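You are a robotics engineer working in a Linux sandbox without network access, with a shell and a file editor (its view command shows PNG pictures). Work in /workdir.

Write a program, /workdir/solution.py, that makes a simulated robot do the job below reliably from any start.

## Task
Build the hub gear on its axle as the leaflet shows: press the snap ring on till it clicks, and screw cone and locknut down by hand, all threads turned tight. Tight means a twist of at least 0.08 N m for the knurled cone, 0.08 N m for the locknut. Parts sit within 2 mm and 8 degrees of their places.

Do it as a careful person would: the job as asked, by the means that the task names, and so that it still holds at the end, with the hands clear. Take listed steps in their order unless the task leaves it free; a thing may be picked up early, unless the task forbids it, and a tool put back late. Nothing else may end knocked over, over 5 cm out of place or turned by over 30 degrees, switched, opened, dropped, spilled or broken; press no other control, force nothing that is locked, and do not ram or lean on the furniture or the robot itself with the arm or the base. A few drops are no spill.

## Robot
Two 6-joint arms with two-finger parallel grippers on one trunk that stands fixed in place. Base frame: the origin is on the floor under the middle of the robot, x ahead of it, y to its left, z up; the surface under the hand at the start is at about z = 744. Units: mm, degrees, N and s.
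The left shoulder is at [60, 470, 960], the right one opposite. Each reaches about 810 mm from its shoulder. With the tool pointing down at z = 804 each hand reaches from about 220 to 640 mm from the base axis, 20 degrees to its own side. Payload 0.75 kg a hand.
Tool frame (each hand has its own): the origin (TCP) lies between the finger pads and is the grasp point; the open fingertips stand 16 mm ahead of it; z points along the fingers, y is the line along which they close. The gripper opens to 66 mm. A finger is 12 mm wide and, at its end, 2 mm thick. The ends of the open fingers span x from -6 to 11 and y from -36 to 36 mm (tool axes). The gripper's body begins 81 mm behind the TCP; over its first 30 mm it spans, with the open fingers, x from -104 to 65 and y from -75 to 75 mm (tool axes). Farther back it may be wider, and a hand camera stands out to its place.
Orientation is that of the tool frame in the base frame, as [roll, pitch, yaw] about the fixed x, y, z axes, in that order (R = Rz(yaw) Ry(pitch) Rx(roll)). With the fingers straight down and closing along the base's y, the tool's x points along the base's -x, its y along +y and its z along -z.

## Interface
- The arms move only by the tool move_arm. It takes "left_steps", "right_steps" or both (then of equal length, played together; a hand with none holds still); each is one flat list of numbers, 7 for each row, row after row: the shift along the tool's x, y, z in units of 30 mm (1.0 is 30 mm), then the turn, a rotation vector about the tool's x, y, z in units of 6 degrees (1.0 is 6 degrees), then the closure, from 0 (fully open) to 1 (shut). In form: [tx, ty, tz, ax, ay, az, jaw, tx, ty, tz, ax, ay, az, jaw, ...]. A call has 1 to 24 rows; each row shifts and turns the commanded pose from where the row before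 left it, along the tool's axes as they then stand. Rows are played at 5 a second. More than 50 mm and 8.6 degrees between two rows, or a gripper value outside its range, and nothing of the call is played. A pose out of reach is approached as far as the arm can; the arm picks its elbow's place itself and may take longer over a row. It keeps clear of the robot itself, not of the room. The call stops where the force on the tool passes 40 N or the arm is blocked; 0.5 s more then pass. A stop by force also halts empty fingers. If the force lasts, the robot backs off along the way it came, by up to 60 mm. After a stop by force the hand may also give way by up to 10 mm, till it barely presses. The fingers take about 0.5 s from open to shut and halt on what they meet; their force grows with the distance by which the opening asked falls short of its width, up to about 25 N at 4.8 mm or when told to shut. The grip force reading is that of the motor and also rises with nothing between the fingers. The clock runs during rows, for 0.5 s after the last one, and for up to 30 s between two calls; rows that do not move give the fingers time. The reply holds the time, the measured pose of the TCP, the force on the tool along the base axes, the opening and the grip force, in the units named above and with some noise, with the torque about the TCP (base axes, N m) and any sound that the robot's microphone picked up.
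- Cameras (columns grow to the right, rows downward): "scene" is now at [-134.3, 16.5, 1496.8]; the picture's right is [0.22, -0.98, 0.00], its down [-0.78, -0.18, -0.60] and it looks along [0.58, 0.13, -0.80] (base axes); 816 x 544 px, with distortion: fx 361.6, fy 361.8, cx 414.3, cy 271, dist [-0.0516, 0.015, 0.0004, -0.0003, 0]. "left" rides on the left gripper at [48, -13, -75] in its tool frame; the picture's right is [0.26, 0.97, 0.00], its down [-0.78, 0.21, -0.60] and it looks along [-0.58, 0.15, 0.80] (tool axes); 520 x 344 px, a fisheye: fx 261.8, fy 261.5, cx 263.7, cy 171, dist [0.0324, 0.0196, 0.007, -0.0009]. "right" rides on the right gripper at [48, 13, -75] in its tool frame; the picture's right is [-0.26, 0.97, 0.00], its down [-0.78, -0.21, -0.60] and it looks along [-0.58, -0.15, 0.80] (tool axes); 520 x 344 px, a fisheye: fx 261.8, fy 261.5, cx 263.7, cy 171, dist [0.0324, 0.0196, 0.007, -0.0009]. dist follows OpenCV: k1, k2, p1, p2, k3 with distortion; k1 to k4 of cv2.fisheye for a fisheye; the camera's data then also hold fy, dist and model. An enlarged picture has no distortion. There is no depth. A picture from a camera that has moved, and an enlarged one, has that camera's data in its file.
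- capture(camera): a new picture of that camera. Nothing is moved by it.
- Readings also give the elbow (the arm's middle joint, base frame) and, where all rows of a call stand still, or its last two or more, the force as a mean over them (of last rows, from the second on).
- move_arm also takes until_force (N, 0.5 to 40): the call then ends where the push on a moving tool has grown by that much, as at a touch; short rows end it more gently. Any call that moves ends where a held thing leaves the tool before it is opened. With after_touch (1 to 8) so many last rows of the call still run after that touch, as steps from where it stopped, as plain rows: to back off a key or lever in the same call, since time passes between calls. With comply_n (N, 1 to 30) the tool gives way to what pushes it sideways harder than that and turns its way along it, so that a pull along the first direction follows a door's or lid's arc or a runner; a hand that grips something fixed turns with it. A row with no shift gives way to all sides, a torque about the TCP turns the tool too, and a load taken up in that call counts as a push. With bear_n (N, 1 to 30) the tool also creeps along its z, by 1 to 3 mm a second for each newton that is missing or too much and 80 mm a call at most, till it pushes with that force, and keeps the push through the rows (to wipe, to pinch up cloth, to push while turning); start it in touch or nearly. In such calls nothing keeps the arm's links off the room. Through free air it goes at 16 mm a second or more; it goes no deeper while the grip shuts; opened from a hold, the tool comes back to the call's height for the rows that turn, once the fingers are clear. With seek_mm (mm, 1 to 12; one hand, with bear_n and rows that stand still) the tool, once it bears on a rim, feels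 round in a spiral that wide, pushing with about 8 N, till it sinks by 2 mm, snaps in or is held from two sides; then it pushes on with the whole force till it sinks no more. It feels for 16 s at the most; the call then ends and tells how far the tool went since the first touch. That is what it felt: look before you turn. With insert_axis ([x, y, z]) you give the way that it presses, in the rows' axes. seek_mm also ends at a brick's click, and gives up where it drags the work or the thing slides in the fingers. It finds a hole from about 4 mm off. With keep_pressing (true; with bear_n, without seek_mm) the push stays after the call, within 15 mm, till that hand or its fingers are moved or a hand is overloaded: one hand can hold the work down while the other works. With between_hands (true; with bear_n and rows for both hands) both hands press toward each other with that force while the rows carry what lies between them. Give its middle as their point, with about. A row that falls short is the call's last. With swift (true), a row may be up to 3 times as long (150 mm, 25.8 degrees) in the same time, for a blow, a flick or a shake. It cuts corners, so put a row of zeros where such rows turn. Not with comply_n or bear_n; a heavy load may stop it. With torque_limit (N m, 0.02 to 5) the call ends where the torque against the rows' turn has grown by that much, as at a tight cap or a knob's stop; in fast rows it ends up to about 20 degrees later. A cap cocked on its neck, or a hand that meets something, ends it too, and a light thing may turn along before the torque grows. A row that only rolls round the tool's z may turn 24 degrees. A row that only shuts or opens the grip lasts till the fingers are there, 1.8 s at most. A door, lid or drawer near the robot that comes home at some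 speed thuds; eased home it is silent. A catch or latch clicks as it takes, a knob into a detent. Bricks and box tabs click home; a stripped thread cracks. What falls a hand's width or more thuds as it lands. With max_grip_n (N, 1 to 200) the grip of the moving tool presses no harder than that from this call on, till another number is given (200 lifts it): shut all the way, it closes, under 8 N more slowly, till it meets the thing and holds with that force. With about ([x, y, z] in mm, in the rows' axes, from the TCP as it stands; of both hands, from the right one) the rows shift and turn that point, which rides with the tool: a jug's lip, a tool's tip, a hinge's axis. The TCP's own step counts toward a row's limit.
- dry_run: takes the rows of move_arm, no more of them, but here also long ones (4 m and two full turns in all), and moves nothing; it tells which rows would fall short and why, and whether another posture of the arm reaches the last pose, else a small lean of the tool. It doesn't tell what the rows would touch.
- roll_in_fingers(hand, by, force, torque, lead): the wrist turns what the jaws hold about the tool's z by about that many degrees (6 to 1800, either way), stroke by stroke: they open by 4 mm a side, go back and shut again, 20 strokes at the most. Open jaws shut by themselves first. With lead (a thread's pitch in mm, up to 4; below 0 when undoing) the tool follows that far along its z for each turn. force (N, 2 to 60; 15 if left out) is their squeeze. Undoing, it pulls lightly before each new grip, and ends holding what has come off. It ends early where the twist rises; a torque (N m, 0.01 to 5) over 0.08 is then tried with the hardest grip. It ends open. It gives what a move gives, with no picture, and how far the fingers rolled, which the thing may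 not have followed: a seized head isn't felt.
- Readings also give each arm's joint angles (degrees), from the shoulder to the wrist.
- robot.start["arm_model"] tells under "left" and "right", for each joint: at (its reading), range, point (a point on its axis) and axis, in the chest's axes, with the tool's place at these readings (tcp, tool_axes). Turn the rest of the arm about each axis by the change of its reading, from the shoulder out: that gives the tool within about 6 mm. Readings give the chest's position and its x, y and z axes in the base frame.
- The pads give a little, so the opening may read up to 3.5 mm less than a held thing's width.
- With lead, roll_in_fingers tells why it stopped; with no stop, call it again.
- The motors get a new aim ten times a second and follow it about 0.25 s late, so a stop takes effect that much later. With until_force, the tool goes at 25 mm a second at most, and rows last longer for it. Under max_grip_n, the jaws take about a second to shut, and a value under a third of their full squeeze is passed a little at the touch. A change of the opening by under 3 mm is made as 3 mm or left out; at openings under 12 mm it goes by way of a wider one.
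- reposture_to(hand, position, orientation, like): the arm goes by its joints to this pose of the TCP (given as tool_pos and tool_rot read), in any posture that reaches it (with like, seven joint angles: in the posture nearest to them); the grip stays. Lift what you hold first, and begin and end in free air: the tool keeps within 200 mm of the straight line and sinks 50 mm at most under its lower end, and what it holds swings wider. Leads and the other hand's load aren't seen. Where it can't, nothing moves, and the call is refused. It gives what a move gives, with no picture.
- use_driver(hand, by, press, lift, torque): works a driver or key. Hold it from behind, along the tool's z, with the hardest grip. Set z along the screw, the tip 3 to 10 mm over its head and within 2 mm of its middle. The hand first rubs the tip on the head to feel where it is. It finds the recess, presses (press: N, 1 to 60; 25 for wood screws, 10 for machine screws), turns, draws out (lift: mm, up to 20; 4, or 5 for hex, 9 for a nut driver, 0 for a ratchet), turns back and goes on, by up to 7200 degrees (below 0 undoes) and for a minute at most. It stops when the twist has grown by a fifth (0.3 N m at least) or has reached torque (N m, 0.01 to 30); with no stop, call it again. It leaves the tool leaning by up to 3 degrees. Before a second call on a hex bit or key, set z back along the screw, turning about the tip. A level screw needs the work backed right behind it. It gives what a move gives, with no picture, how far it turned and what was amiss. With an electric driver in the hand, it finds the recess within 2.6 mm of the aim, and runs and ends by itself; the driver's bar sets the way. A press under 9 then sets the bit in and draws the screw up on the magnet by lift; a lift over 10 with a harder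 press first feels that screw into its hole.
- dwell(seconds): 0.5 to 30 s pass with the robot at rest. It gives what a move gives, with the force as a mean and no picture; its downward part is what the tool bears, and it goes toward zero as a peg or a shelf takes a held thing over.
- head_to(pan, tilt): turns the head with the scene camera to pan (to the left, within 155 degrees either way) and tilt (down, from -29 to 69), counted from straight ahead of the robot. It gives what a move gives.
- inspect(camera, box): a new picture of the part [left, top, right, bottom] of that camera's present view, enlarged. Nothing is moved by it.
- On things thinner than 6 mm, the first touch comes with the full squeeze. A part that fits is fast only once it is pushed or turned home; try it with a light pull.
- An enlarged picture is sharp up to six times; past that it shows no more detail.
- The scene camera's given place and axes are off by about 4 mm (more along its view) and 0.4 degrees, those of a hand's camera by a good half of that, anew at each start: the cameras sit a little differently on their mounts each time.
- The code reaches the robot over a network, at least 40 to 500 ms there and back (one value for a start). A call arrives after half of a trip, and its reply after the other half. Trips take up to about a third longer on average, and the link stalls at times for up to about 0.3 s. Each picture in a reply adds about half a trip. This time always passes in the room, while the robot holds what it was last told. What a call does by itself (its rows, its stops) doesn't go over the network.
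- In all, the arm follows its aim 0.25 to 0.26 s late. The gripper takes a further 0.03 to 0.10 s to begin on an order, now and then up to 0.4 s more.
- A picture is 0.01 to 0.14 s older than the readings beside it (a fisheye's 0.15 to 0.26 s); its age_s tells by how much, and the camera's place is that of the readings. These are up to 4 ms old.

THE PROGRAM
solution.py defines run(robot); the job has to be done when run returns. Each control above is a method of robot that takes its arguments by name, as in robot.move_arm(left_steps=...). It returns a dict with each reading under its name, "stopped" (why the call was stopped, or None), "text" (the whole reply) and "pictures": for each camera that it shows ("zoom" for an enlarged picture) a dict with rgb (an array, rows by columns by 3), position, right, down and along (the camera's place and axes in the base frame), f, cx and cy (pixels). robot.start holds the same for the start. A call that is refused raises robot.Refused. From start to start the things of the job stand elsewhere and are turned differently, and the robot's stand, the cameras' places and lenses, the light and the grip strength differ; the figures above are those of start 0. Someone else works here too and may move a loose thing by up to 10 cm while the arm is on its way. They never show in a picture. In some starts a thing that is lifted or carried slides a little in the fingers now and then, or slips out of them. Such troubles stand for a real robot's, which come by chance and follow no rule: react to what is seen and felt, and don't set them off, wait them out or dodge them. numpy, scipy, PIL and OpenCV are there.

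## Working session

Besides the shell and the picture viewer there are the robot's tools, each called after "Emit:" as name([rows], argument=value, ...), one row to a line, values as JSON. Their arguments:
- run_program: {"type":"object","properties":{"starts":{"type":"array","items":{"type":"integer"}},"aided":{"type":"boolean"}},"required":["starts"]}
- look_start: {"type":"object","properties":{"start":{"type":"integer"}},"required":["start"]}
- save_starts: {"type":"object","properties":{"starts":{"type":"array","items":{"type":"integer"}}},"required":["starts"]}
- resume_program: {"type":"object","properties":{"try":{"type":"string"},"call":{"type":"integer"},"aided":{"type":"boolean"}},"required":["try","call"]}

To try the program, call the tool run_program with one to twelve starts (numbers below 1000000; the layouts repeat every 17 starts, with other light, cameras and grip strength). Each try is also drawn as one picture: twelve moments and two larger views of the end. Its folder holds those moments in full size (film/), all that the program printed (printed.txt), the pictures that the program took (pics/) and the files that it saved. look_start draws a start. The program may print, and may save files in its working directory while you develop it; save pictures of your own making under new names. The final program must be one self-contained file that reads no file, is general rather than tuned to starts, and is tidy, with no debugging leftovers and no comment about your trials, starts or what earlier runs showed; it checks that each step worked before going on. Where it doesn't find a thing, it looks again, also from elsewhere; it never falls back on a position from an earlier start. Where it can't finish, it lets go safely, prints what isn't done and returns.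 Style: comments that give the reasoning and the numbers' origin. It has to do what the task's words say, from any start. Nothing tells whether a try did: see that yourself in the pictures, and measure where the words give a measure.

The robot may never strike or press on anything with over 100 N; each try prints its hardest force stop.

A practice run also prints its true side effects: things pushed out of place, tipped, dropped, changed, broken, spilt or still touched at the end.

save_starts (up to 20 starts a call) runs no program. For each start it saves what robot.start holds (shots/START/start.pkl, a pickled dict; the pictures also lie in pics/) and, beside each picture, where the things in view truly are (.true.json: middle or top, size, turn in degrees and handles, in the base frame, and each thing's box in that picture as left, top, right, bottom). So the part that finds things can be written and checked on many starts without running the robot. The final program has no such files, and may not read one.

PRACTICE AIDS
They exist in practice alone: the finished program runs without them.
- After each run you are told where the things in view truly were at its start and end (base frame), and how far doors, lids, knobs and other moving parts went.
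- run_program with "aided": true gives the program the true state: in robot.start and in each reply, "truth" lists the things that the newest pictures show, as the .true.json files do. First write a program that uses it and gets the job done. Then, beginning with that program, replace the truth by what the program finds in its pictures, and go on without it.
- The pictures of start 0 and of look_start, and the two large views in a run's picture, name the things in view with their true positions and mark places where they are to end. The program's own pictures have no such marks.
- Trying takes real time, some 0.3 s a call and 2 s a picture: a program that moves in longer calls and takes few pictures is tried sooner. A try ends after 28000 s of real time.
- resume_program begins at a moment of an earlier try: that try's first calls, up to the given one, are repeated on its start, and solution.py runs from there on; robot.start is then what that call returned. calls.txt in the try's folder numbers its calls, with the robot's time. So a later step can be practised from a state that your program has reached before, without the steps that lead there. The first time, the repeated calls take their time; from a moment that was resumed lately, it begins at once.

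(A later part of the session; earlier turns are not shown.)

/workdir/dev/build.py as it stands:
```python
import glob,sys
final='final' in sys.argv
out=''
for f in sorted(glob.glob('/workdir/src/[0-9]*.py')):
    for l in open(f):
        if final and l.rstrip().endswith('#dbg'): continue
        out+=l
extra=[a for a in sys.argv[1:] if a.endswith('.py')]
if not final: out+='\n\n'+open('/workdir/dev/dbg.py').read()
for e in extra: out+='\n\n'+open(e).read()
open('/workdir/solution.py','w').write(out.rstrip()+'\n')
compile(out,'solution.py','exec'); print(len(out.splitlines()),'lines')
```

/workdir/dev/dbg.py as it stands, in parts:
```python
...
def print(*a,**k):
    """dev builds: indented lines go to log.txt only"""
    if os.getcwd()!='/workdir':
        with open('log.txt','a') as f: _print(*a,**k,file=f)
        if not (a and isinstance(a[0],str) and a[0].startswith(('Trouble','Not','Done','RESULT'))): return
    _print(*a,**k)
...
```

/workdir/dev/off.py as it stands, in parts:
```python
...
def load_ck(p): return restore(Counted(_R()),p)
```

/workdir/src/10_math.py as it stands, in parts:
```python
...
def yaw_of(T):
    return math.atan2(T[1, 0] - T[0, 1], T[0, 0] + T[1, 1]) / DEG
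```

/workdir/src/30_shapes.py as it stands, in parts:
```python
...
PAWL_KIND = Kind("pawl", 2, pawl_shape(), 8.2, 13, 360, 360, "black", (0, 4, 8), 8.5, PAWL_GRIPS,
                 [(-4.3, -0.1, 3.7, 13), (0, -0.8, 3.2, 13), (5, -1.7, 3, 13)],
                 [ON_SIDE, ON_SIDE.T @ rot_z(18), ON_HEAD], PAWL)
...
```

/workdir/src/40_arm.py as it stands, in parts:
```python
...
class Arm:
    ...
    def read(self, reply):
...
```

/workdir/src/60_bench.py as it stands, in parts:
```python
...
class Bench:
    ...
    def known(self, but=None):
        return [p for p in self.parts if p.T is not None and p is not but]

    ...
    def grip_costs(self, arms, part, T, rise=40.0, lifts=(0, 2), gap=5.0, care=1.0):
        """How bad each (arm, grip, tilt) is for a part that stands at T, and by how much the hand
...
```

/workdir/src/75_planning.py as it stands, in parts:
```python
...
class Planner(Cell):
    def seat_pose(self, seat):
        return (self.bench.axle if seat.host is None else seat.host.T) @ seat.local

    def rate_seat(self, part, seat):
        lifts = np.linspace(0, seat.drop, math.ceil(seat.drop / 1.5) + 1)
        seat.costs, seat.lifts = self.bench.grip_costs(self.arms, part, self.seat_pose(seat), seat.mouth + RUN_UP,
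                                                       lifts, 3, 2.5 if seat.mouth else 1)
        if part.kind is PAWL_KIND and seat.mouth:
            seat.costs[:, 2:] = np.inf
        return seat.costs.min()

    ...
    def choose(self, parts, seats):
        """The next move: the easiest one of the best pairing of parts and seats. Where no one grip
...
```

```bash
cd /workdir && cat src/70_survey.py src/75_planning.py
```

```text
# ---------------------------------------------------------------------------------------------
# Moving about and keeping track of the parts.
# ---------------------------------------------------------------------------------------------

CRUISE = TABLE + AXLE_TOP + 22  # nothing that the hand has or holds travels lower than this


class Cell:
    """The robot at the bench: it travels, looks, and knows where the parts are."""

    def __init__(self, robot):
        self.robot = robot
        self.arms = [Arm(robot, side) for side in SHOULDERS]
        self.bench = self.scene = self.scene_fix = None
        self.first_views = []  # the head's pictures of the untouched bench, to tell later what has changed
        self.refuted = []  # (kind, place) where a close look found no such part

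    def start(self):
        for arm in self.arms:
            arm.jump(arm.rest_pose)
        calibration = Calibration(self.arms, self.seek_axle())
        for arm in self.arms:
            self.bench = Bench(calibration.axle)
            seen = 0
            for k, T in enumerate(calibration.viewpoints(arm)):
                self.travel(arm, T, rest=4)
                if sum(a is arm for a, _ in calibration.fingers) < 1 + (k > 2):
                    calibration.see_fingers(arm)
                seen += calibration.see_stand(arm)
                calibration.solve()
                if seen == 7:
                    break
            if seen < 4:
                raise Trouble(f"the {arm.side} hand's camera does not make out the axle stand")
            print(arm.side, arm.errors, calibration.axle[:3, 3], np.abs(calibration.left).max())  #dbg
            self.park(arm)
        self.bench = Bench(calibration.axle)
        self.stands = [(a.side, q, T) for a, q, T in calibration.stands], [(a.side, T) for a, T in calibration.fingers]  #dbg
        self.align_head()
        self.survey()

    def face(self, point):
        way = point - self.robot.start["pictures"]["scene"]["position"]
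        reply = self.robot.head_to(pan=heading(way), tilt=min(69, heading([norm(way[:2]), -way[2]])))
        self.scene = reply["pictures"].get("scene") or self.robot.capture(camera="scene")["pictures"]["scene"]
        self.scene_fix = np.eye(4)

    def scene_view(self, points):
        box = box_around(self.scene, self.scene_fix @ camera_pose(self.scene), points, 2)
        picture = self.robot.inspect(camera="scene", box=box)["pictures"]["zoom"]
        return View(picture, self.scene_fix @ camera_pose(picture))

    def seek_axle(self):
        """Look over all of the bench that the arms can reach, the middle first."""
        for y in (0, 300, -300):
            self.face(np.array([450, y, TABLE]))
            axle = find_axle(self.scene_view([[450 + a, y + b, TABLE] for a, b in rectangle(260, 310)]))
            if axle is not None:
                self.face(axle[:3, 3])
                return axle
        raise Trouble("the axle stand was not found")

    def raised(self, arm, T, height=CRUISE):
        """The pose over T with all of the hand above a height. Where that is too far off, the hand
        leans outward."""
        points = arm.outline(OPENING)
        out = unit((T[:3, 3] - SHOULDERS[arm.side]) * [1, 1, 0])
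        least = min(28, np.nan_to_num(joints(arm.side, T)[2], nan=28) - 0.1)
        for lean in range(0, 60, 2):
            high = turned(T, lean * np.cross(out, UP), apply(T, PADS))
            high = shifted(high, max(0, height - apply(high, points)[:, 2].min()) * UP)
            if joints(arm.side, high)[2] > least:
                return high
        raise Trouble("a pose is out of reach")

    def ascent(self, arm, T):
        """Joint readings from a pose up to cruising height."""
        lowest = apply(T, arm.outline(OPENING))[:, 2].min()
        heights = np.linspace(lowest, CRUISE, max(int((CRUISE - lowest) / 20), 0) + 2)
        return [arm.readings_for(self.raised(arm, T, height)) for height in heights]

    def travel(self, arm, goal, opening=None, rest=2):
        """Up to cruising height, across by the joints, and straight down."""
        path, down = self.ascent(arm, arm.wanted)[1:], self.ascent(arm, goal)[::-1]
        start, end = path[-1], down[0]
        length = norm(arm.true_pose(start)[:3, 3] - arm.true_pose(end)[:3, 3])
        count = int(max((np.abs(end - start) / [4, 4, 4, 8, 8, 8]).max(), length / 35)) + 1
        across = [arm.readings_for(self.raised(arm, arm.true_pose(start + (end - start) * k / count)))
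                  for k in range(count + 1)]
        # The arm cuts corners, so it pauses at both.
        arm.go(path + across + down, opening, rest)
        if arm.astray():
            arm.jump(goal)

    def park(self, arm):
        if norm(arm.tool[:3, 3] - arm.rest_pose[:3, 3]) > 30:
            self.travel(arm, arm.rest_pose, rest=0)

    def take(self, arm):
        """Clear the space for this arm."""
        for other in self.arms:
            if other is not arm:
                self.park(other)

    def note(self, found):
        """Give the best of the candidates to the parts whose places are not known. Pins and pawls come
        last, since a corner of a larger part can look like one."""
        for merit, kind, T in sorted(found, key=lambda f: (f[1] in (PIN, PAWL_KIND), -f[0])):
            lost = [p for p in self.bench.parts if p.kind is kind and p.T is None]
            middle = kind.middle(T)
            taken = any(norm((p.kind.middle(p.T) - middle)[:2]) < 0.8 * (p.kind.radius + kind.radius)
                        for p in self.bench.known())
            on_stand = np.abs(apply(inverse(self.bench.axle), middle)[:2]).max() < 32
            doubt = 0.15 * sum(k is kind and norm(place - T[:3, 3]) < 8 for k, place in self.refuted)
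            if lost and merit - doubt > {PIN: 0.88, PLANET: 0.68}.get(kind, 0.82) and not taken and not on_stand:
                lost[0].T = T
                print(f'   found {kind.name} {merit:.2f}', apply(inverse(self.bench.axle), T[:3, 3]), round(yaw_of(T)), round(lean_of(T)))  #dbg

    def missing(self):
        return [kind for kind in KINDS if any(p.kind is kind and p.T is None for p in self.bench.parts)]

    def align_head(self):
        """Correct the head camera's given pose, so that it sees the axle where the hands do."""
        axle = self.bench.axle
        view = self.scene_view(apply(axle, [[x, y, z] for x, y in rectangle(50, 50) for z in (0, 110)]))
        T = slide(view, AXLE, [axle], 25, shrink=1)
        T = refine([(view, ())], AXLE, T, spread(8, 0.3, 0.6, 5), axle, reaches=(3, 2, 2)).T
        self.scene_fix = axle @ inverse(T)

    def standing(self):
        return [(AXLE, self.bench.axle, 0.5)] + [(p.kind.shape, p.T, 0.5) for p in self.bench.known()]

    def visit(self, point, distance, shunned=None):
        """Bring a hand's camera to where it has a clear view of a point, if need be from another
        side than a place that it has tried. Returns that arm."""
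        best = (np.inf, None, None)
        for arm, tilt, roll, more in product(self.arms, range(-20, 45, 10), range(-135, 136, 45), (0, 40, 80)):
            R = hand_rotation(heading(point - SHOULDERS[arm.side]), tilt, roll)
            T = viewpoint(arm, R, point, distance + more)
            eye = (T @ arm.mount())[:3, 3]
            cost = 1 - unit(eye - point)[2] + more / 100 + abs(roll) / 1000 + 1 / max(arm.room(T), 0.1)
            cost += 0 if shunned is None else 2 * unit(eye - point) @ unit(shunned - point)
            if arm.room(T) > 2 and cost < best[0] and self.bench.clearance(apply(T, hand_points(OPENING))) > 15:
                cost += 2 * any(shape.hides(apply(inverse(place), [point + 8 * unit(eye - point)]),
                                            apply(inverse(place), eye), 3)[0] for shape, place, _ in self.standing())
                best = (cost, arm, T) if cost < best[0] and not self.bench.over_axle(T) else best
        if best[1] is None:
            raise Trouble("a place cannot be looked at")
        self.take(best[1])
        self.travel(best[1], best[2], OPENING)
        return best[1]

    def examine(self, point, floors, doubt, shunned=None):
        """Look closely for the missing parts, in any attitude, around a point."""
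        size = max(math.hypot(kind.radius, kind.height / 2) for kind in self.missing())
        arm = self.visit(point, 130 + doubt, shunned)
        view = arm.look(point, size + doubt)
        hiders = self.bench.hiders(view, point, size + doubt) + [arm.fingers(1)]
        found = [(kind, locate_fallen(view, kind, point, floor, hiders, doubt)) for kind in self.missing() for floor in floors]
        found = [(kind, T) for kind, T in found if agreement(view, kind.shape, T, hiders) > 0.55 and not self.bench.inside(kind, T)]
        print('   examine', point, [(k.name, round(agreement(view, k.shape, T, hiders), 2), round(evidence(view, k.shape, T, hiders)), round(lean_of(T))) for k, T in found])  #dbg
        show('examine', view, [(k.shape, T, hiders) for k, T in found])  #dbg
        dump('examine', arm, view, self.missing()[0], pose(point), hiders, floors)  #dbg
        if found:
            kind, T = max(found, key=lambda f: evidence(view, f[0].shape, f[1], hiders))
            next(p for p in self.bench.parts if p.kind is kind and p.T is None).T = T
        return view.camera[:3, 3]

    def sweep(self):
        """Go over the mat with the hands' cameras, for what the head does not see."""
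        bench = self.bench
        for x, y in product((-150, -20, 100), (0, 130, -130)):
            if self.missing():
                point = apply(bench.axle, [x, y, 0])
                arm = self.visit(point, 250)
                view = arm.look([point + polar(105, a) for a in range(0, 360, 45)], 1)
                self.note(spot(view, bench.axle, self.missing(), self.standing() + [arm.fingers(2)]))
                show('search', view, [(p.kind.shape, p.T) for p in bench.known()])  #dbg

    def survey(self):
        """Find the parts that are missing or have moved: first from the head, then with the hands."""
        bench, floor = self.bench, self.bench.axle[2, 3]
        for arm in self.arms:
            self.park(arm)
        boxes = [(x - 20, y, 122, 142) for x, y in rectangle(85, 105)] + [(-20, 0, 300, 450)]
        views = [self.scene_view(apply(bench.axle, [[x + a, y + b, 5] for a, b in rectangle(*half)])) for x, y, *half in boxes]
        pairs, self.first_views = list(zip(views, self.first_views)), self.first_views or views
        for view, before in pairs[:4]:
            changed = changes(view, before)
            for part in bench.known():
                patch = changed[footprint(view, apply(part.T, part.kind.rims))]
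                if not part.built and patch.size > 40 and patch.mean() > 0.25:
                    part.T = None
        lost = [p for p in bench.parts if p.T is None]
        print('   lost', [p.kind.name for p in lost])  #dbg
        self.note([found for view in views[:4] for found in spot(view, bench.axle, self.missing(), self.standing())])
        # What has moved may have fallen, so the head's guess only tells where to look.
        places = [p.kind.middle(p.T) for p in lost if p.T is not None and pairs]
        for part in lost * bool(pairs):
            part.T = None
        places += [place for view, before in pairs for place in strays(view, before, bench)[:4]]
        for view, before in pairs: show('change', View(dict(rgb=view.rgb * (0.5 + 0.5 * changes(view, before)[..., None]), f=1, cx=0, cy=0), np.eye(4)))  #dbg
        for k, place in enumerate(places):
            near = [other for other in places[:k]] + [p.kind.middle(p.T) for p in lost if p.T is not None]
            if self.missing() and all(norm((place - other)[:2]) > 9 for other in near):
                self.examine(place, [floor], 14)
        eye = None
        for _ in range(3 * bool(pairs)):
            if self.missing():
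                top = max([floor + 30] + [p.T[2, 3] + p.kind.height for p in bench.known() if p.built])
                eye = self.examine(apply(bench.axle, [0, 0, top - floor]), [top - 12, top], 30, eye)
        self.sweep()
        print('   missing', [k.name for k in self.missing()])  #dbg


# ---------------------------------------------------------------------------------------------
# Choosing which hand takes which part, and how.
# ---------------------------------------------------------------------------------------------

RELAY = 3.0  # the cost of laying a part down on its way, to take it anew


class Seat:
    """Where a part belongs: its pose in the frame of its host (None: the axle), the height over
    that at which it meets something to slide onto, and from how high it may be let go."""

    def __init__(self, host, local, mouth=0.0, drop=0.0):
        self.host, self.local, self.mouth, self.drop = host, local, mouth, drop
        self.costs = self.lifts = None


class Plan:
    def __init__(self, cost, arm, part, grip, tilt, seat=None, turn=0.0, lift=0.0):
        self.cost, self.arm, self.part, self.grip, self.tilt = cost, arm, part, grip, tilt
        self.seat, self.turn, self.lift = seat, turn, lift

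    @property
    def hold(self):
        return grip_pose(self.part.kind, self.grip, self.tilt)

    @property
    def tool(self):
        return self.part.T @ self.hold


class Planner(Cell):
    def seat_pose(self, seat):
        return (self.bench.axle if seat.host is None else seat.host.T) @ seat.local

    def rate_seat(self, part, seat):
        lifts = np.linspace(0, seat.drop, math.ceil(seat.drop / 1.5) + 1)
        seat.costs, seat.lifts = self.bench.grip_costs(self.arms, part, self.seat_pose(seat), seat.mouth + RUN_UP,
                                                       lifts, 3, 2.5 if seat.mouth else 1)
        if part.kind is PAWL_KIND and seat.mouth:
            seat.costs[:, 2:] = np.inf
        return seat.costs.min()

    def match(self, part, costs, seat):
        """The best way to take a part, whose grips have these costs, straight to a seat."""
        kind, best = part.kind, Plan(np.inf, None, part, None, None)
        for turn in range(0, 360, kind.turn):
            shift = round(turn / 360 * len(kind.grips))
            total = costs + np.roll(seat.costs, -shift, 1)
            a, g, t = np.unravel_index(total.argmin(), total.shape)
            if total[a, g, t] < best.cost:
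                best = Plan(total[a, g, t], self.arms[a], part, kind.grips[g], TILTS[t], seat, turn,
                            seat.lifts[(g + shift) % len(kind.grips), t])
        return best

    def stopovers(self, part, arms, toppled=False):
        """A few roomy places on the mat that these arms reach well, as seats. A toppled part may
        also be laid on its side there, to face a way from which it can be stood up."""
        def badness(spot):
            return 40 / min(spot[1], 30) + sum(max(norm((spot[0] - SHOULDERS[a.side])[:2]) - 470, 0) / 40 for a in arms)

        kind, chosen = part.kind, []
        for point, _ in sorted(self.bench.free_spots(part), key=badness):
            if len(chosen) < 3 + 2 * toppled and all(norm(point - other) > 30 + 20 * toppled for other in chosen):
                chosen.append(point)
        attitudes = [rot_z(yaw) for yaw in range(0, kind.turn, 30 if kind is PAWL_KIND else 360 if kind is SNAP_RING else 60)]
        attitudes += [rot_z(yaw) @ R for R in kind.falls if toppled and R is not ON_HEAD for yaw in range(0, 360, 45)]
        seats = [Seat(None, inverse(self.bench.axle) @ settled(kind, R, point, point[2]), drop=2.0)
                 for point in chosen for R in attitudes]
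        return [seat for seat in seats if self.rate_seat(part, seat) < np.inf]

    def relay(self, part, costs, seat):
        """The first move of the easiest way to a seat over up to three stopovers, with the cost of all of it."""
        ends = [self.arms[c.min((1, 2)).argmin()] for c in (costs, seat.costs)]
        stops, onward = self.stopovers(part, ends, lean_of(part.T) > 45), copy(seat)
        for _ in range(3):
            rests = [self.match(part, stop.costs, onward).cost for stop in stops]
            onward.costs = np.min([seat.costs] + [stop.costs + rest for stop, rest in zip(stops, rests)], 0)
        firsts = [self.match(part, costs, stop) for stop in stops]
        return min([(np.inf, None)] + [(first.cost + rest, first) for first, rest in zip(firsts, rests)], key=lambda f: f[0])

    def make_room(self, part):
        """The move that takes away a neighbour which keeps the hands from a part, or None."""
        others = [p for p in self.bench.known(part) if not p.built]
        for other in sorted(others, key=lambda p: norm((p.T - part.T)[:3, 3]) - p.kind.radius)[:4]:
            place, other.T = other.T, None
            helps = self.bench.grip_costs(self.arms, part, part.T)[0].min() < np.inf
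            other.T = place
            costs = self.bench.grip_costs(self.arms, other, place)[0]
            if helps and costs.min() < np.inf:
                stops = self.stopovers(other, [self.arms[costs.min((1, 2)).argmin()]])
                plans = [self.match(other, costs, stop) for stop in stops]
                if plans:
                    return min(plans, key=lambda plan: plan.cost)
        return None

    def choose(self, parts, seats):
        """The next move: the easiest one of the best pairing of parts and seats. Where no one grip
        suits both ends, the move goes to a stopover on the mat."""
        picks = {part: self.bench.grip_costs(self.arms, part, part.T)[0] for part in parts}
        plans = {(part, seat): self.match(part, picks[part], seat) for part in parts for seat in seats}

        def cost(pair):
            # A part that lies on the hub is in the way of the others, so it goes first.
            urgent = pair[0].T[2, 3] > TABLE + 25
            return min(plans[pair].cost, picks[pair[0]].min() + pair[1].costs.min() + RELAY, 100) - 50 * urgent

        pairings = [list(zip(order, others)) for order in permutations(parts) for others in permutations(seats)]
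        part, seat = min(min(pairings, key=lambda pairs: sum(map(cost, pairs))), key=cost)
        best = plans[part, seat]
        print('  choose', part.kind.name, f'direct {best.cost:.1f} pick {picks[part].min():.1f} seat {seat.costs.min():.1f} lean {lean_of(part.T):.0f}')  #dbg
        if picks[part].min() == np.inf:
            best = self.make_room(part) or best
        elif picks[part].min() + seat.costs.min() + RELAY < best.cost:
            total, first = self.relay(part, picks[part], seat)
            best = first if total < best.cost else best
        if best.cost == np.inf:
            raise Trouble(f"no hand can take the {part.kind.name} to its place")
        return best
```

```bash
cd /workdir && cat src/80_handling.py
```

```text
# ---------------------------------------------------------------------------------------------
# Picking parts up and putting them in their places. Each arm keeps an error of its own of some
# tenths of a mm, so the hand that does a job measures both the part and the place with its camera.
# ---------------------------------------------------------------------------------------------

class Fitter(Planner):
    def sight(self, arm, part, T, margin):
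        """A close-up of a part at T, with what may hide it."""
        kind = part.kind
        middle = kind.middle(T)
        view = arm.look(middle, math.hypot(kind.radius, kind.height / 2) + margin)
        if view is None:
            raise Trouble(f"the {kind.name} is out of the camera's view")
        hiders = self.bench.hiders(view, middle, kind.radius, self.bench.family(part))
        return view, hiders + ([arm.fingers(0.1)] if part is arm.part else arm.hiders(0.8))

    def see_loose(self, arm, part):
        kind, floor = part.kind, self.bench.axle[2, 3]
        view, hiders = self.sight(arm, part, part.T, 14)
        T, score = part.T, 0.0
        if lean_of(T) < 30 and T[2, 3] < floor + 16:
            T = locate(view, kind, part.T[:3, 3], self.bench.axle, hiders, 8, 3)
            T = refine([(view, hiders)], kind.shape, T, spread(3, 3, 6, 0.7 + lean_of(T) / 10), reaches=(6, 4, 3, 2)).T
            score = agreement(view, kind.shape, T, hiders)
        if score < 0.62:
            other = locate_fallen(view, kind, kind.middle(part.T), kind.lowest(part.T), hiders, 10)
            merit = agreement(view, kind.shape, other, hiders)
            T, score = (other, merit) if merit > max(score + 0.05, 0.52) else (T, score)
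        show('far ' + kind.name, view, [(kind.shape, T, hiders)], f'{score:.2f}')  #dbg
        print(f'    loose {kind.name} score {score:.2f} lean {lean_of(T):.0f}', pose_step(T, part.T)[:3], T[:3, 3])  #dbg
        dump('loose', arm, view, kind, T, hiders, self.bench.axle[2, 3])  #dbg
        if score < 0.42:
            self.refuted.append((kind, part.T[:3, 3]))
            part.T = None
            raise Trouble(f"the {kind.name} is not where it was")
        part.T = T

    def see_held(self, arm):
        """Measure how the part lies in the fingers; it may have slid."""
        kind, expected = arm.part.kind, arm.tool @ arm.held
        view, hiders = self.sight(arm, arm.part, expected, 6)
        if arm.width < 3:
            raise Trouble(f"the {kind.name} has slipped out of the hand")
        prior = spread(1.0, 1.2, 4, 0.6)
        T = refine([(view, hiders)], kind.shape, expected, prior, reaches=(12, 8, 5, 3, 2, 2)).T
        score = agreement(view, kind.shape, T, hiders)
        if score < 0.7:
            guesses = [turned(guess, angle * arm.tool[:3, 1], apply(arm.tool, PADS))
                       for guess in twists(kind, expected, 9) for angle in (0, -4, 4, -8, 8)]
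            other, merit = lock_on(view, kind.shape, guesses, 6, hiders, spread(2, 2, 4), expected)
            T, score = (other, merit) if merit > score + 0.08 else (T, score)
        show('held ' + kind.name, view, [(kind.shape, T, hiders)], f'{score:.2f}')  #dbg
        print(f'    held {kind.name} score {score:.2f} w {arm.width}', pose_step(inverse(arm.tool) @ T, arm.held))  #dbg
        dump('held', arm, view, kind, T, hiders, expected[2, 3])  #dbg
        if score < 0.3:
            raise Trouble(f"the {kind.name} does not lie in the hand as it should")
        arm.held = inverse(arm.tool) @ T

    def see_stand(self, arm):
        axle = self.bench.axle
        view = arm.look(apply(axle, [[x, y, 0] for x, y in rectangle(32, 32)] + [[0, 0, AXLE_TOP]]), 4)
        if view is None:
            return axle
        hiders = [(p.kind.shape, p.T, 0.7) for p in self.bench.known() if p.built] + arm.hiders(1.5)
        fit = refine([(view, hiders)], AXLE, axle, spread(0.8, 0.08, 0.3, 0.4), reaches=(6, 4, 3, 2))
        show('stand', view, [(AXLE, fit.T, hiders)], f'{fit.share:.2f}')  #dbg
        print(f'    stand share {fit.share:.2f} n {fit.count}', pose_step(fit.T, axle))  #dbg
        return fit.T

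    def see_built(self, arm, part):
        """Measure a part that sits on the axle, with all that it bears: it has some play there and
        may have turned. A far turn is believed only if it fits clearly better."""
        kind, shape = part.kind, Shape()
        for member in self.bench.family(part):
            shape.add(member.kind.shape, inverse(part.T) @ member.T)
        view, hiders = self.sight(arm, part, part.T, 4)
        expected = pose(self.seat_pose(part.seat)[:3, 3], rot_z(yaw_of(part.T)))
        (T, score), (other, merit) = (lock_on(view, shape, twists(kind, expected, span, step), 2, hiders,
                                              spread(0.8, 0.3, 3, 0.4), expected) for span, step in ((8, 1), (90, 1.3)))
        if evidence(view, shape, other, hiders) > evidence(view, shape, T, hiders) + 20:
            T, score = other, merit
        dump('built', arm, view, kind, T, hiders, expected[2, 3])  #dbg
        show('built ' + kind.name, view, [(shape, T, hiders)], f'{score:.2f}')  #dbg
        print(f'    built {kind.name} score {score:.2f}', pose_step(T, self.seat_pose(part.seat)))  #dbg
        self.bench.move(part, T)
        return T

    def see_host(self, arm, seat):
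        if not seat.mouth:
            return self.bench.axle
        return self.see_stand(arm) if seat.host is None else self.see_built(arm, seat.host)

    def see_over(self, arm, part, T, span, twist=9):
        """The pose of a part that is expected at T or up to a span higher, or None if it is not seen."""
        kind = part.kind
        view, hiders = self.sight(arm, part, shifted(T, span / 2 * UP), 3 + span / 2)
        guesses = [shifted(guess, height * UP) for guess in twists(kind, T, twist) for height in np.arange(0, span + 1, 2)]
        seen, score = lock_on(view, kind.shape, guesses, 2.5, hiders, spread(0.6, 2, 4, 3), T)
        show('check ' + kind.name, view, [(kind.shape, seen, hiders)], f'{score:.2f}')  #dbg
        print(f'    check {kind.name} score {score:.2f}', pose_step(seen, T))  #dbg
        dump('check', arm, view, kind, seen, hiders, T[2, 3])  #dbg
        return seen if score > 0.45 else None

    def way_in(self, arm, goal, width):
        """The line along which the hand, with what it holds, best comes down to a pose."""
        lines, costs = zip(*arm.slants(goal))
        steps = np.array([[height * line for height in (7, 14, RUN_UP)] for line in lines])
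        clear = self.bench.clearance(apply(goal, arm.outline(width)) + steps[:, :, None]).min(1)
        return lines[np.argmin(costs + 6 / np.clip(clear, 0.1, 6))]

    def hover(self, plan):
        kind = plan.part.kind
        self.take(plan.arm)
        self.travel(plan.arm, shifted(plan.tool, max(RUN_UP, kind.height - kind.tip + 20) * UP), OPENING)

    def grasp(self, plan):
        """Come down over a part with open fingers and shut them on it. For a part that lies flat on
        the mat, they go on till they touch that."""
        arm, part, width = plan.arm, plan.part, plan.grip.width
        grounded = apply(plan.tool, hand_points(width))[:, 2].min() < self.bench.axle[2, 3] + 0.5
        allowed = 2.5 if grounded else min(1.8, (part.kind.height - part.kind.tip) / 3)
        for leniency in (1, 1, 1.3, 1.6):
            arm.opening = opening_for(width)
            arm.approach(plan.tool, PADS, self.way_in(arm, plan.tool, arm.opening), 1.5 * grounded)
            miss = apply(arm.tool, PADS) - apply(plan.tool, PADS)
            print('    shut: miss', miss, 'grounded' * bool(grounded))  #dbg
            if norm(miss[:2]) < 2 * leniency and -3 * leniency < miss[2] < allowed * leniency:
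                arm.send([], 0, rest=1)
                break
            arm.go([arm.q] + arm.line(shifted(plan.tool, RUN_UP * UP), arm.tool, 6))
        print(f'    shut: width {arm.width} of {width}')  #dbg
        # The pads give, so the opening reads about 1 mm less than the part is wide.
        if abs(arm.width + 1 - width) > 2:
            arm.go([arm.q], opening_for(width), rest=3)
            arm.rise(30)
            raise Trouble(f"the fingers did not get hold of the {part.kind.name}")
        arm.held = inverse(arm.tool) @ part.T
        arm.held[1, 3] -= apply(arm.held, [*plan.grip.point, part.kind.tip])[1]

    def pick(self, plan):
        """Take a loose part. The close look may call for another grip, and that for another look.
        Returns the plan as it was carried out, or None if the part lies so otherwise that it fails."""
        part, kind = plan.part, plan.part.kind
        for firmness in (1, 2, 4, 8):
            self.hover(plan)
            before, tool = plan, plan.tool
            self.see_loose(plan.arm, part)
            # A round part's yaw is arbitrary, so the grips are compared by where they put the hand.
            turn = 3 - ((part.T @ grip_poses(kind))[..., :3, :3] * tool[:3, :3]).sum((-1, -2))
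            other = np.array([0.6 * (arm is not plan.arm) + np.minimum(25 * turn, 0.6) for arm in self.arms])
            plan = self.match(part, self.bench.grip_costs(self.arms, part, part.T)[0] + firmness * other, plan.seat)
            if plan.cost > before.cost + 4 + firmness:
                return None
            change = pose_step(plan.tool, tool)
            if plan.arm is before.arm and norm(change[3:]) < 25 and norm(change[:3]) < 10:
                break
        else:
            return None
        print(f'  pick {kind.name} {plan.arm.side} cost {plan.cost:.1f} b {plan.grip.bearing:.0f} tilt {plan.tilt} turn {plan.turn} lift {plan.lift:.1f} slope {plan.grip.slope}')  #dbg
        self.grasp(plan)
        plan.arm.part, part.T = part, None
        plan.arm.rise(25, rest=2)
        self.see_held(plan.arm)
        return plan

    def aim(self, plan, host=None):
        """The tool pose that has the held part in its seat."""
        arm, seat = plan.arm, plan.seat
        T = self.seat_pose(seat) if host is None else host @ seat.local
        twist = yaw_of(plan.hold @ arm.held) if plan.part.kind.turn < 10 else 0
        return T @ pose(rotation=rot_z(plan.turn + twist)) @ inverse(arm.held)

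    def sink(self, arm, goal, point, lag, beyond):
        """Go straight down to a pose, aiming so far beyond it. The soft arm pushes with about 1.3 N for
        each mm that it falls behind, so it gives up at a lag. Returns by how much it misses the pose."""
        miss = apply(arm.tool, point) - apply(goal, point)
        height = miss[2]
        trace = []  #dbg
        while True:
            trace.append((height, miss[2] - height))  #dbg
            step = min(lag - max(miss[2] - height, 0), max(miss[2] + 0.3, height + beyond), 4.5)
            if step < 1:
                print('    sink', *[f'{h:.0f}:{l:.1f}' for h, l in trace], miss[:2])  #dbg
                return miss
            arm.shift(-step * UP)
            height, miss = height - step, apply(arm.tool, point) - apply(goal, point)

    def insert(self, plan):
        """Bring the held part into its seat; where it lands on the rim, look again and try again.
        Returns the pose of the seat."""
        arm, seat, name = plan.arm, plan.seat, plan.part.kind.name
        lift = plan.lift * bool(seat.mouth)  # on the mat, the fingers may as well touch
        # Parts that go beside the axle first come down a little farther from it.
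        away = (self.seat_pose(seat) - self.bench.axle)[:3, 3] * [1, 1, 0]
        away = 4 * unit(away) * (10 < norm(away) < 25)
        self.travel(arm, shifted(self.aim(plan), (seat.mouth + RUN_UP) * UP + away))
        # If two tries at the place as it is seen miss, the next ones go round it.
        for attempt, aside in enumerate([0 * UP] * 2 + [polar(r, 144 * k + 40 * r) for r in (0.8, 1.5) for k in range(5)]):
            self.see_held(arm)
            if seat.mouth and lean_of(plan.hold @ arm.held) > 14:
                raise Trouble(f"the {name} has tipped in the fingers")
            host = self.see_host(arm, seat)
            goal, point, leeway = self.aim(plan, host), arm.held[:3, 3], attempt / 8
            entry = shifted(goal, max(seat.mouth, lift + 1) * UP)
            arm.approach(shifted(entry, aside), point, self.way_in(arm, entry, arm.width), 1.0)
            miss = self.sink(arm, shifted(goal, lift * UP), point, 4.5 + attempt // 4 * 1.5, 0 if lift else 2.5)
            print(f'    attempt {attempt}: above {miss[2]:.1f} lift {lift:.1f} mouth {seat.mouth:.0f}')  #dbg
            if not seat.mouth and miss[2] < 3 + plan.lift + attempt:
                return host @ seat.local
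            # A part that is let go before it has entered has to hang right over its place.
            guided = miss[2] + lift < seat.mouth - 2.2
            if seat.mouth and miss[2] < 1.6 + leeway and (guided or norm(miss[:2]) < 0.8 + leeway):
                # If it has met a rim, it may have been pushed up through the fingers instead.
                self.see_held(arm)
                if (arm.tool @ arm.held)[2, 3] < apply(arm.tool, point)[2] + 1.5:
                    return host @ seat.local
            arm.go([arm.q] + arm.line(shifted(goal, (seat.mouth + RUN_UP) * UP), arm.tool, 6), rest=2)
        raise Trouble(f"the {name} does not go into its place")

    def let_go(self, arm, width):
        """Take the push off, open a little and rise."""
        arm.go([arm.q], rest=0)
        arm.send([], opening_for(width, 3), rest=1)
        arm.part = None
        arm.rise(30, rest=2)

    def sits(self, T, place):
        """The tolerance is 2 mm and 8 degrees; sideways, the play of the part's host adds to it."""
        return norm((T - place)[:2, 3]) < 2.6 and abs((T - place)[2, 3]) < 1.9 and lean_of(T) < 6

    def put(self, plan):
        """Set the held part down and see whether it sits. One that does not stays a loose part."""
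        arm, part, seat = plan.arm, plan.part, plan.seat
        place = self.insert(plan)
        T = arm.tool @ arm.held
        part.T = pose(place[:3, 3], rot_z(yaw_of(T))) if seat.mouth else settled(part.kind, T[:3, :3], part.kind.middle(T), self.bench.axle[2, 3])
        self.let_go(arm, plan.grip.width)
        if not seat.mouth:
            return
        for again in range(2):
            arm = self.visit(part.kind.middle(part.T), 140, arm.camera[:3, 3]) if again else arm
            seen = self.see_over(arm, part, shifted(part.T, -2 * UP), min(seat.mouth, 8) + 2)
            if seen is not None and self.sits(seen, place):
                part.T, part.seat = pose(place[:3, 3], rot_z(yaw_of(seen))), seat
                return
        print('NOT SEATED', part.kind.name)  #dbg
        part.T = seen
        if seen is None:
            raise Trouble(f"the {part.kind.name} is not seen in its place")
```

```bash
cd /workdir && cat src/85_fastening.py src/90_job.py; cat dev/dbg.py dev/off.py dev/core.py dev/sumry.py
```

```text
# ---------------------------------------------------------------------------------------------
# Turning, pressing and screwing parts that sit on the axle.
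# ---------------------------------------------------------------------------------------------

PITCH = 1.0
THREADS = {CONE: 98.0, NUT: 107.0}  # the heights at which they come to bear
# The twist is read from the wrist's motor, whose friction adds up to 0.1 N m; 0.08 are asked for.
# A seated thread takes 0.007 N m a degree, so steps of 15 degrees end under 0.35 N m.
TIGHT = 0.19


class Fastener(Fitter):
    def stroke(self, plan, angle, push=0.0):
        """Swing the gripped part about its axis and let go. With a push it is on a thread, and goes
        in steps. Tells whether it came tight: the twist has to last over a further small step."""
        arm, start, axis = plan.arm, plan.arm.tool, plan.part.T[:3, 3]
        done, strained = 0.0, 0
        twists = []  #dbg
        while strained == 1 or not strained and done < abs(angle) - 1:
            step = 4 if strained else min(abs(angle) - done, 15 if push else 360)
            angles = np.sign(angle) * np.linspace(done, done + step, math.ceil(step / 7.6) + 1)[1:]
            path = [arm.readings_for(shifted(turned(start, a * UP, axis), bool(push) * a / 360 * PITCH * UP)) for a in angles]
            arm.send([arm.lead(arm.bearing_down(q, PADS, push)) for q in path], rest=0 if push else 1)
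            done, strained = done + step, (strained + 1) * (push and arm.twist > TIGHT)
            twists.append(arm.twist)  #dbg
        print('    twists', *np.round(twists, 2), 'w', arm.width, arm.heard, (apply(arm.tool, PADS) - apply(start, PADS)))  #dbg
        turn = wrap(yaw_of(arm.tool @ arm.held) - yaw_of(plan.part.T))
        self.bench.move(plan.part, plan.part.T @ pose(rotation=rot_z(turn)))
        self.let_go(arm, plan.grip.width)
        return strained == 2

    def plan_stroke(self, part, angle, lift=0):
        """The grip for the longest easy stroke, up to an angle, on a part that sits on the axle."""
        kind = part.kind
        costs = worst = self.bench.grip_costs(self.arms, part, part.T, RUN_UP, (lift,), gap=4, care=0.5)[0]
        step, best = math.copysign(360 / len(kind.grips), angle), None
        for k in range(1, math.ceil(angle / step - 0.01) + 1):
            worst = np.maximum(worst, np.roll(costs, -k * int(np.sign(angle)), 1))
            a, g, t = np.unravel_index(worst.argmin(), worst.shape)
            if best and worst[a, g, t] > costs.min() + 1.5:
                break
            best = Plan(worst[a, g, t], self.arms[a], part, kind.grips[g], TILTS[t], turn=step * min(k, angle / step))
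        if best.cost == np.inf:
            raise Trouble(f"no hand can reach the {kind.name}")
        print(f'  stroke {kind.name} {best.arm.side} by {best.turn:.0f} tilt {best.tilt} cost {best.cost:.1f}')  #dbg
        return best

    def turn(self, part, yaw):
        """Turn a part that sits on the axle to a yaw."""
        for _ in range(6):
            if abs(wrap(yaw - yaw_of(part.T))) < 3:
                return
            plan = self.plan_stroke(part, wrap(yaw - yaw_of(part.T)))
            self.hover(plan)
            self.see_built(plan.arm, part)
            self.grasp(plan)
            self.stroke(plan, plan.turn)
            self.see_built(plan.arm, part)

    def clicked(self):
        return any(sound in arm.heard for arm in self.arms for sound in ("snap", "click"))

    def press_home(self, ring):
        """Push the snap ring down with both fingertips till it clicks; that takes about 21 N."""
        plan = self.plan_stroke(ring, 6, lift=4)
        arm, T = plan.arm, self.seat_pose(ring.seat)
        for _ in range(3):
            if self.clicked():
                return
            self.hover(plan)
            seen = self.see_over(arm, ring, shifted(T, -2 * UP), 6)
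            if seen is None:
                raise Trouble("the snap ring is not on the driver")
            # The lower corners of the fingertips go on the wire's crest, clear of the driver's wall.
            corners, R = PADS + [np.clip(plan.tilt / 2, -5, 5), 0, 0], plan.tool[:3, :3]
            goal = pose(seen[:3, 3] + (SNAP_RING.height + 1) * UP - R @ corners, R)
            arm.opening = 37
            arm.approach(goal, corners, self.way_in(arm, goal, arm.opening))
            touch = arm.q
            for force in range(4, 33, 4):
                arm.send([arm.lead(arm.bearing_down(touch, corners, force))], rest=2)
                print('    press', force, apply(arm.tool, corners) - apply(goal, corners), arm.reply[arm.side + '_ft_force'], arm.heard)  #dbg
                if self.clicked():
                    break
            arm.go([arm.q])
            arm.rise(30)
        if not self.clicked():
            raise Trouble("the snap ring does not click")

    def see_on_thread(self, arm, part):
        """Measure how far down a threaded part is. Returns how far it has still to go."""
        home = self.bench.axle[2, 3] + THREADS[part.kind]
        low = pose([*self.bench.axle[:2, 3], max(home - 1, part.T[2, 3] - 3)], part.T[:3, :3])
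        seen = self.see_over(arm, part, low, 6, 30)
        if seen is None:
            raise Trouble(f"the {part.kind.name} is not seen on the thread")
        part.T = pose(seen[:3, 3], rot_z(yaw_of(seen)))
        return seen[2, 3] - home

    def screw_down(self, part):
        """Run a threaded part down clockwise, stroke by stroke, till it is tight at its height."""
        kind, turns = part.kind, 0.0
        while turns < 16:
            plan = self.plan_stroke(part, -300)
            self.hover(plan)
            left = self.see_on_thread(plan.arm, part)
            self.grasp(plan)
            tight = self.stroke(plan, plan.turn, push=2.0)
            turns -= plan.turn / 360
            print(f'    left {left:.1f} turns {turns:.1f} tight {tight}')  #dbg
            if tight and self.see_on_thread(plan.arm, part) < 1.8:
                return
        raise Trouble(f"the {kind.name} does not come tight")


# ---------------------------------------------------------------------------------------------
# The job, in the leaflet's order.
# ---------------------------------------------------------------------------------------------

class Job(Fastener):
    def top(self, kind):
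        return [p for p in self.bench.parts if p.kind is kind and p.built][-1]

    def on_axle(self, height, mouth=AXLE_TOP, drop=2.0):
        """A seat around the axle, turned as the leaflet draws it."""
        return [Seat(None, pose([0, 0, height], rot_z(-90)), mouth - height, drop)]

    def on(self, kind, point, mouth, drop, yaws=(0,)):
        """Seats at a point of a built part, repeated at these angles about its axis."""
        return [Seat(self.top(kind), pose(rotation=rot_z(yaw)) @ pose(point), mouth, drop) for yaw in yaws]

    def steps(self):
        """Each kind of part with its seats; heights were measured on the kit."""
        yield CAGE, self.on_axle(29, 53, 4)
        yield CARRIER, self.on_axle(35, SUN_TOP)
        yield PIN, self.on(CARRIER, [0, PIN_CIRCLE, 3], 7, 3, (0, 120, 240))
        yield PLANET, self.on(CARRIER, [0, PIN_CIRCLE, 10], 13, 4, (0, 120, 240))
        yield GEAR_RING, self.on_axle(45)
        yield PAWL_KIND, self.on(GEAR_RING, [0, POCKET_RADIUS, 17], 5, 1, (0, 180))
        yield CLUTCH, self.on_axle(62)
        yield BALL_RING, self.on(GEAR_RING, [0, 0, 17], 13, 2)
        yield CAGE, self.on(BALL_RING, [0, 0, 16], 5, 3)
        yield DRIVER, self.on_axle(76)
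        yield DUST_RING, self.on(DRIVER, [0, 0, 12], 10, 2)
        yield SPROCKET, self.on(DRIVER, [0, 0, 15], 7, 2)
        # The last three come to rest short of their places: on the catch, and on the thread's start.
        yield SNAP_RING, self.on(DRIVER, [0, 0, 19.7], 2.5, 1.5)
        yield CONE, self.on_axle(104)
        yield NUT, self.on_axle(113, drop=0)

    def ease(self, part, seat):
        """The hand can hardly reach over the axle into the carrier's far hole, so the carrier is
        turned by a third, which leaves it standing as before."""
        host, start = seat.host, seat.host.T
        yaws = [-90 + 120 * (round((yaw_of(start) + 90) / 120) + k) for k in (-1, 1)]
        costs = []
        for yaw in yaws:
            self.bench.move(host, pose(start[:3, 3], rot_z(yaw)))
            costs.append(self.rate_seat(part, seat))
        self.bench.move(host, start)
        self.turn(host, yaws[np.argmin(costs)])
        self.rate_seat(part, seat)

    def fill(self, kind, seats):
        """Get one more part into one of these free seats, or a step nearer to it."""
        parts = [p for p in self.bench.known() if p.kind is kind and not p.built]
        if not parts:
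            raise Trouble(f"no {kind.name} is to be seen")
        for part, seat in product(parts, seats):
            if self.sits(part.T, self.seat_pose(seat)):
                part.seat = seat
                return
        costs = [self.rate_seat(parts[0], seat) for seat in seats]
        if kind in (PIN, PLANET) and min(costs) > 5:
            self.ease(parts[0], seats[np.argmin(costs)])
        plan = self.pick(self.choose(parts, seats))
        if plan is not None:
            self.put(plan)

    def lay_down(self, arm):
        """Put what the hand holds on a free place of the mat, in the grip that it has."""
        part = arm.part
        likeness = (grip_poses(part.kind)[..., :3, :3] * arm.held[:3, :3].T).sum((-1, -2))
        costs = np.array([np.where((other is arm) & (likeness == likeness.max()), 0, np.inf) for other in self.arms])
        plans = [self.match(part, costs, seat) for seat in self.stopovers(part, [arm], bool(part.kind.falls))]
        plans = sorted((plan for plan in plans if plan.cost < np.inf), key=lambda plan: plan.cost)
        if not plans:
            raise Trouble(f"there is no place to lay the {part.kind.name} down")
        self.put(plans[0])

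    def free_hands(self):
        for arm in self.arms:
            arm.send([], rest=2)
            if arm.part is not None and arm.width > 3:
                self.lay_down(arm)
            if arm.part is None and arm.opening == 0:
                self.let_go(arm, arm.width)
            arm.part = None
            self.travel(arm, self.raised(arm, arm.wanted))
            arm.jump(self.raised(arm, arm.wanted, CRUISE + 20))
            self.park(arm)

    def fasten(self, part):
        if part.kind is SNAP_RING:
            self.press_home(part)
        elif part.kind in THREADS:
            self.screw_down(part)

    def build(self, kind, seats):
        """One step of the leaflet. After any trouble, the hands are freed and the bench is looked over."""
        troubles, upset = 0, False
        for arm in self.arms:
            arm.heard = ""
        for _ in range(12 + 6 * len(seats)):
            try:
                if upset:
                    self.free_hands()
                    self.survey()
                upset, free = False, [seat for seat in seats if all(p.seat is not seat for p in self.bench.parts)]
                if not free:
                    return self.fasten(self.top(kind))
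                self.fill(kind, free)
                checkpoint(self.robot, self, f'{sum(p.built for p in self.bench.parts):02d}_{self.robot.n}')  #dbg
            except (Trouble, self.robot.Refused) as trouble:
                print(f"Trouble: {trouble}.")
                checkpoint(self.robot, self, f't_{self.robot.n}')  #dbg
                troubles, upset = troubles + 1, True
                if troubles > 4 + 2 * len(seats):
                    break
        raise Trouble(f"the {kind.name} could not be fitted")


def run(robot):
    robot = Counted(robot)  #dbg
    job = Job(robot)
    try:
        job.start()
        checkpoint(robot, job, '00')  #dbg
        for kind, seats in job.steps():
            job.build(kind, seats)
        print("Done: the hub is built, the snap ring has clicked, and cone and locknut are tight.")
    except (Trouble, robot.Refused) as trouble:
        print(f"Not done: {trouble}, so this and all later steps of the leaflet are left.")
    except Exception:  #dbg
        import traceback; print('Not done: crash'); print(traceback.format_exc()); return  #dbg
    try:
        job.free_hands()
    except (Trouble, robot.Refused) as trouble:
        print(f"Not done: the hands are not back at rest, since {trouble}.")
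import pickle, os, time
np.set_printoptions(suppress=True,linewidth=200,precision=2)
LOG=[]
def overlay(view,items,scale=1,gain=1.0):
    im=np.clip(view.rgb[:,:,::-1]*gain,0,255).astype(np.uint8).copy()
    if scale!=1: im=cv2.resize(im,None,fx=scale,fy=scale,interpolation=cv2.INTER_CUBIC)
    cols=[(0,255,0),(255,0,255),(0,255,255),(0,0,255),(255,255,0)]
    for i,it in enumerate(items):
        shape,T=it[:2]; others=it[2] if len(it)>2 else ()
        p,t,_=view.visible(shape,T,others)
        for u,v in view.project(p):
            if abs(u)<5000 and abs(v)<5000: cv2.circle(im,(int(round(((u+.5)*scale-.5)*16)),int(round(((v+.5)*scale-.5)*16))),12,cols[i%5],-1,cv2.LINE_AA,4)
    return im
def grid(ims,cols,w=None):
    if w: ims=[cv2.resize(i,(w,int(w*i.shape[0]/i.shape[1])),interpolation=cv2.INTER_AREA if w<i.shape[1] else cv2.INTER_CUBIC) for i in ims]
    H=max(i.shape[0] for i in ims); W=max(i.shape[1] for i in ims)
    ims=[cv2.copyMakeBorder(i,0,H-i.shape[0],0,W-i.shape[1],0) for i in ims]
    while len(ims)%cols: ims.append(ims[0]*0)
    return np.vstack([np.hstack(ims[i:i+cols]) for i in range(0,len(ims),cols)])
def label(im,s,y=14):
    cv2.putText(im,s,(3,y),0,0.45,(0,0,0),3); cv2.putText(im,s,(3,y),0,0.45,(0,255,255),1); return im
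_N=[0]
def show(name,view,items=(),text=''):
    if view is None or not os.path.exists('pics') and 'runs' not in os.getcwd(): return
    os.makedirs('dbg',exist_ok=True); _N[0]+=1
    cv2.imwrite('dbg/%03d_%s.jpg'%(_N[0],name.replace(' ','-')),label(overlay(view,items,gain=1.15),text,30),[1,88])
    return _N[0]

class Counted:
    """wraps the robot: counts calls so that checkpoints know their call number"""
    def __init__(s,r,n=0): s._r=r; s.n=n; s.start=r.start; s.Refused=r.Refused
    def __getattr__(s,name):
        f=getattr(s._r,name)
        def g(**k):
            s.n+=1; return f(**k)
        return g
class _P(pickle.Pickler):
    def persistent_id(s,o):
        if isinstance(o,Counted): return ('robot',)
        if isinstance(o,Kind): return ('kind',o.name)
        if isinstance(o,type) and o.__name__ in globals() and globals()[o.__name__] is o and o.__module__==Kind.__module__: return ('class',o.__name__)
        if isinstance(o,Grip):
            for k in KINDS:
                for i,g in enumerate(k.grips):
                    if g is o: return ('grip',k.name,i)
def checkpoint(robot,obj,name):
    os.makedirs('ck',exist_ok=True)
    with open(f'ck/{name}.pkl','wb') as f: _P(f).dump((robot.n,robot.start['pictures'],obj))
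    print(f'== checkpoint {name} call {robot.n}')
def restore(robot,path):
    class U(pickle.Unpickler):
        def persistent_load(s,p):
            if p[0]=='robot': return robot
            if p[0]=='class': return globals()[p[1]]
            k=[k for k in KINDS if k.name==p[1]][0]
            return k if p[0]=='kind' else k.grips[p[2]]
    n,pics,obj=U(open(path,'rb')).load(); robot.n=n; robot.start=dict(robot.start,pictures=pics); return obj
_print=print
def print(*a,**k):
    """dev builds: indented lines go to log.txt only"""
    if os.getcwd()!='/workdir':
        with open('log.txt','a') as f: _print(*a,**k,file=f)
        if not (a and isinstance(a[0],str) and a[0].startswith(('Trouble','Not','Done','RESULT'))): return
    _print(*a,**k)
def dump(tag,arm,view,kind,T,hiders,truez=None):
    """keeps what is needed to redo a fit offline"""
    def nm(s):
        if s is AXLE: return 'axle'
        for k in KINDS:
            if k.shape is s: return k.name
        return ('fingers',arm.width+1.3*(arm.part is not None))
    with open('fits.pkl','ab') as f:
        pickle.dump(dict(tag=tag,png=cv2.imencode('.png',view.rgb.astype(np.uint8))[1],side=arm.side,camera=view.camera,f=view.f,centre=view.centre,kind=kind.name,T=T,hiders=[(nm(s),P,g) for s,P,g in hiders],truez=truez,tool=arm.tool,width=arm.width),f)
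exec(open('/workdir/dev/core.py').read())
class _R: start={}; Refused=Exception
def load_ck(p): return restore(Counted(_R()),p)
import glob,os
for _f in sorted(glob.glob('/workdir/src/[0-9]*.py'))+['/workdir/dev/dbg.py']:
    exec(compile(open(_f).read(),_f,'exec'))
import sys,glob,re
# compact per-part summary of runs
for d in sorted(glob.glob(f'/workdir/runs/{sys.argv[1]}_start*')):
    L=open(d+'/log.txt').read().split('\n'); out=[]; cur=None
    for l in L:
        if m:=re.match(r'  pick (.*) (left|right) cost (\S+) b (\d+) tilt (\S+)',l): cur=[m[1].split()[-1] if 'ring' not in m[1] and 'gear' not in m[1] else m[1].replace(' ',''),m[2][0],0,'']; out.append(cur)
        elif 'attempt' in l and cur: cur[2]+=1
        elif (m:=re.match(r'    check .* score (\S+) \[\s*\S+\s+\S+\s+(\S+)',l)) and cur: cur[3]=f'({m[1][1:]},{float(m[2]):.1f})'
        elif re.match(r'Trouble|NOT SEATED|  turn|\w*Error|<run_path>|Not done|Done',l): out.append('<'+l.replace('Trouble: ','').replace('. Looking at the bench again.','').replace('; the commanded pose is now the measured one','').strip()[:110]+'>')
    print(d.split('/')[-1],' '.join(o if isinstance(o,str) else f'{o[0]}:{o[1]}{o[2]}'+(o[3] if len(sys.argv)>2 else '') for o in out))
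```

```bash
cd /workdir && python3 dev/build.py && (python3 -m pyflakes solution.py 2>&1 | head -20); ls runs/045_start37/ck | head -40; cat dev/x43.py; cat dev/x46.py | head -40
```

```text
2322 lines
python3.13: No module named pyflakes
00.pkl
01.pkl
02.pkl
03.pkl
04.pkl
05.pkl
06.pkl
07.pkl
08.pkl
09.pkl
10.pkl
def run(robot):
    robot=Counted(robot); job=restore(robot,'/workdir/runs/041_start26/ck/fcone.pkl')
    c=job.top(CONE); c.T[2,3]-=1
    try:
        for k,(kind,seats) in enumerate(job.steps()):
            if kind in (NUT,):
                job.build(kind,seats); checkpoint(robot,job,'f'+kind.name.split()[-1])
        for a in job.arms: job.park(a)
    except Trouble as t: print('Trouble',t)
def run(robot):
    robot = Counted(robot)
    job = Job(robot)
    try:
        job.start()
        for kind in KINDS:
            part=[p for p in job.bench.known() if p.kind is kind]
            if not part: continue
            part=min(part,key=lambda p:lean_of(p.T))
            arm=min(job.arms,key=lambda a:norm(part.T[:3,3]-SHOULDERS[a.side]))
            job.take(arm)
            mid=apply(part.T,[0,0,kind.height/2])
            b=heading(mid-SHOULDERS[arm.side])
            best=None
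            for tilt in (8,14,20,26):
                R=hand_rotation(b,tilt)
                T=viewpoint(arm,R,mid,135)
                Ts=[T]+[shifted(T,polar(32,b+a)) for a in (90,-90,180)]+[shifted(T,polar(20,b)),shifted(T,60*UP)]
                if min(arm.room(t) for t in Ts)>1: best=Ts; break
            if not best: continue
            first=True
            for T in best:
                if job.bench.clearance(apply(T,hand_points(66))[None])[0]<8: continue
                try:
                    job.travel(arm,T,OPENING,rest=3)
                    print('MV',kind.name)
                    job.see_loose(arm,part)
                except Trouble as t: print('   ',t)
        print('Done')
    except Exception:
        import traceback; print('Not done'); print(traceback.format_exc())
```

```bash
cd /workdir && cat > dev/s1.py <<'E'
exec(open('/workdir/dev/off.py').read())
import sys,time
job=load_ck('/workdir/runs/045_start37/ck/09.pkl')
print([ (p.kind.name,p.built) for p in job.bench.parts])
steps=job.steps()
for kind,seats in steps:
    if kind is PAWL_KIND: break
parts=[p for p in job.bench.known() if p.kind is kind and not p.built]
t=time.process_time()
print([job.rate_seat(parts[0],s) for s in seats])
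for p in parts: print(p.T[:3,3],yaw_of(p.T),job.bench.grip_costs(job.arms,p,p.T)[0].min())
for p in parts:
  try:
    pl=job.choose([p],seats); print(pl.cost,pl.arm.side,pl.grip.bearing,pl.grip.slope,pl.tilt,pl.seat.mouth,job.seat_pose(pl.seat)[:3,3],time.process_time()-t)
  except Trouble as e: print(e)
E
python3 dev/s1.py
```

```text
[('ball cage', False), ('ball cage', True), ('planet carrier', True), ('planet pin', True), ('planet pin', True), ('planet pin', True), ('planet gear', True), ('planet gear', True), ('planet gear', True), ('gear ring', True), ('pawl', False), ('pawl', False), ('bronze clutch', False), ('ball ring', False), ('sprocket driver', False), ('dust ring', False), ('three-lug sprocket', False), ('snap ring', False), ('knurled cone', False), ('locknut', False)]
[np.float64(1.4470743484301432), np.float64(2.2082649926552484)]
[562.05 -77.82 744.41] -154.61859684522332 7.5197750164950845
[ 385.96 -282.37  744.42] 44.6246555285289 0.7946583293043886
  choose pawl direct inf pick 7.5 seat 1.4 lean 0
12.440858773362379 right 90 22 20 0.0 [ 395.67 -237.68  744.44] 4.566519869
  choose pawl direct 2.5 pick 0.8 seat 1.4 lean 1
2.48616433442261 right 270 0 14 5 [ 517.68 -133.73  806.39] 4.6337453790000005
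```

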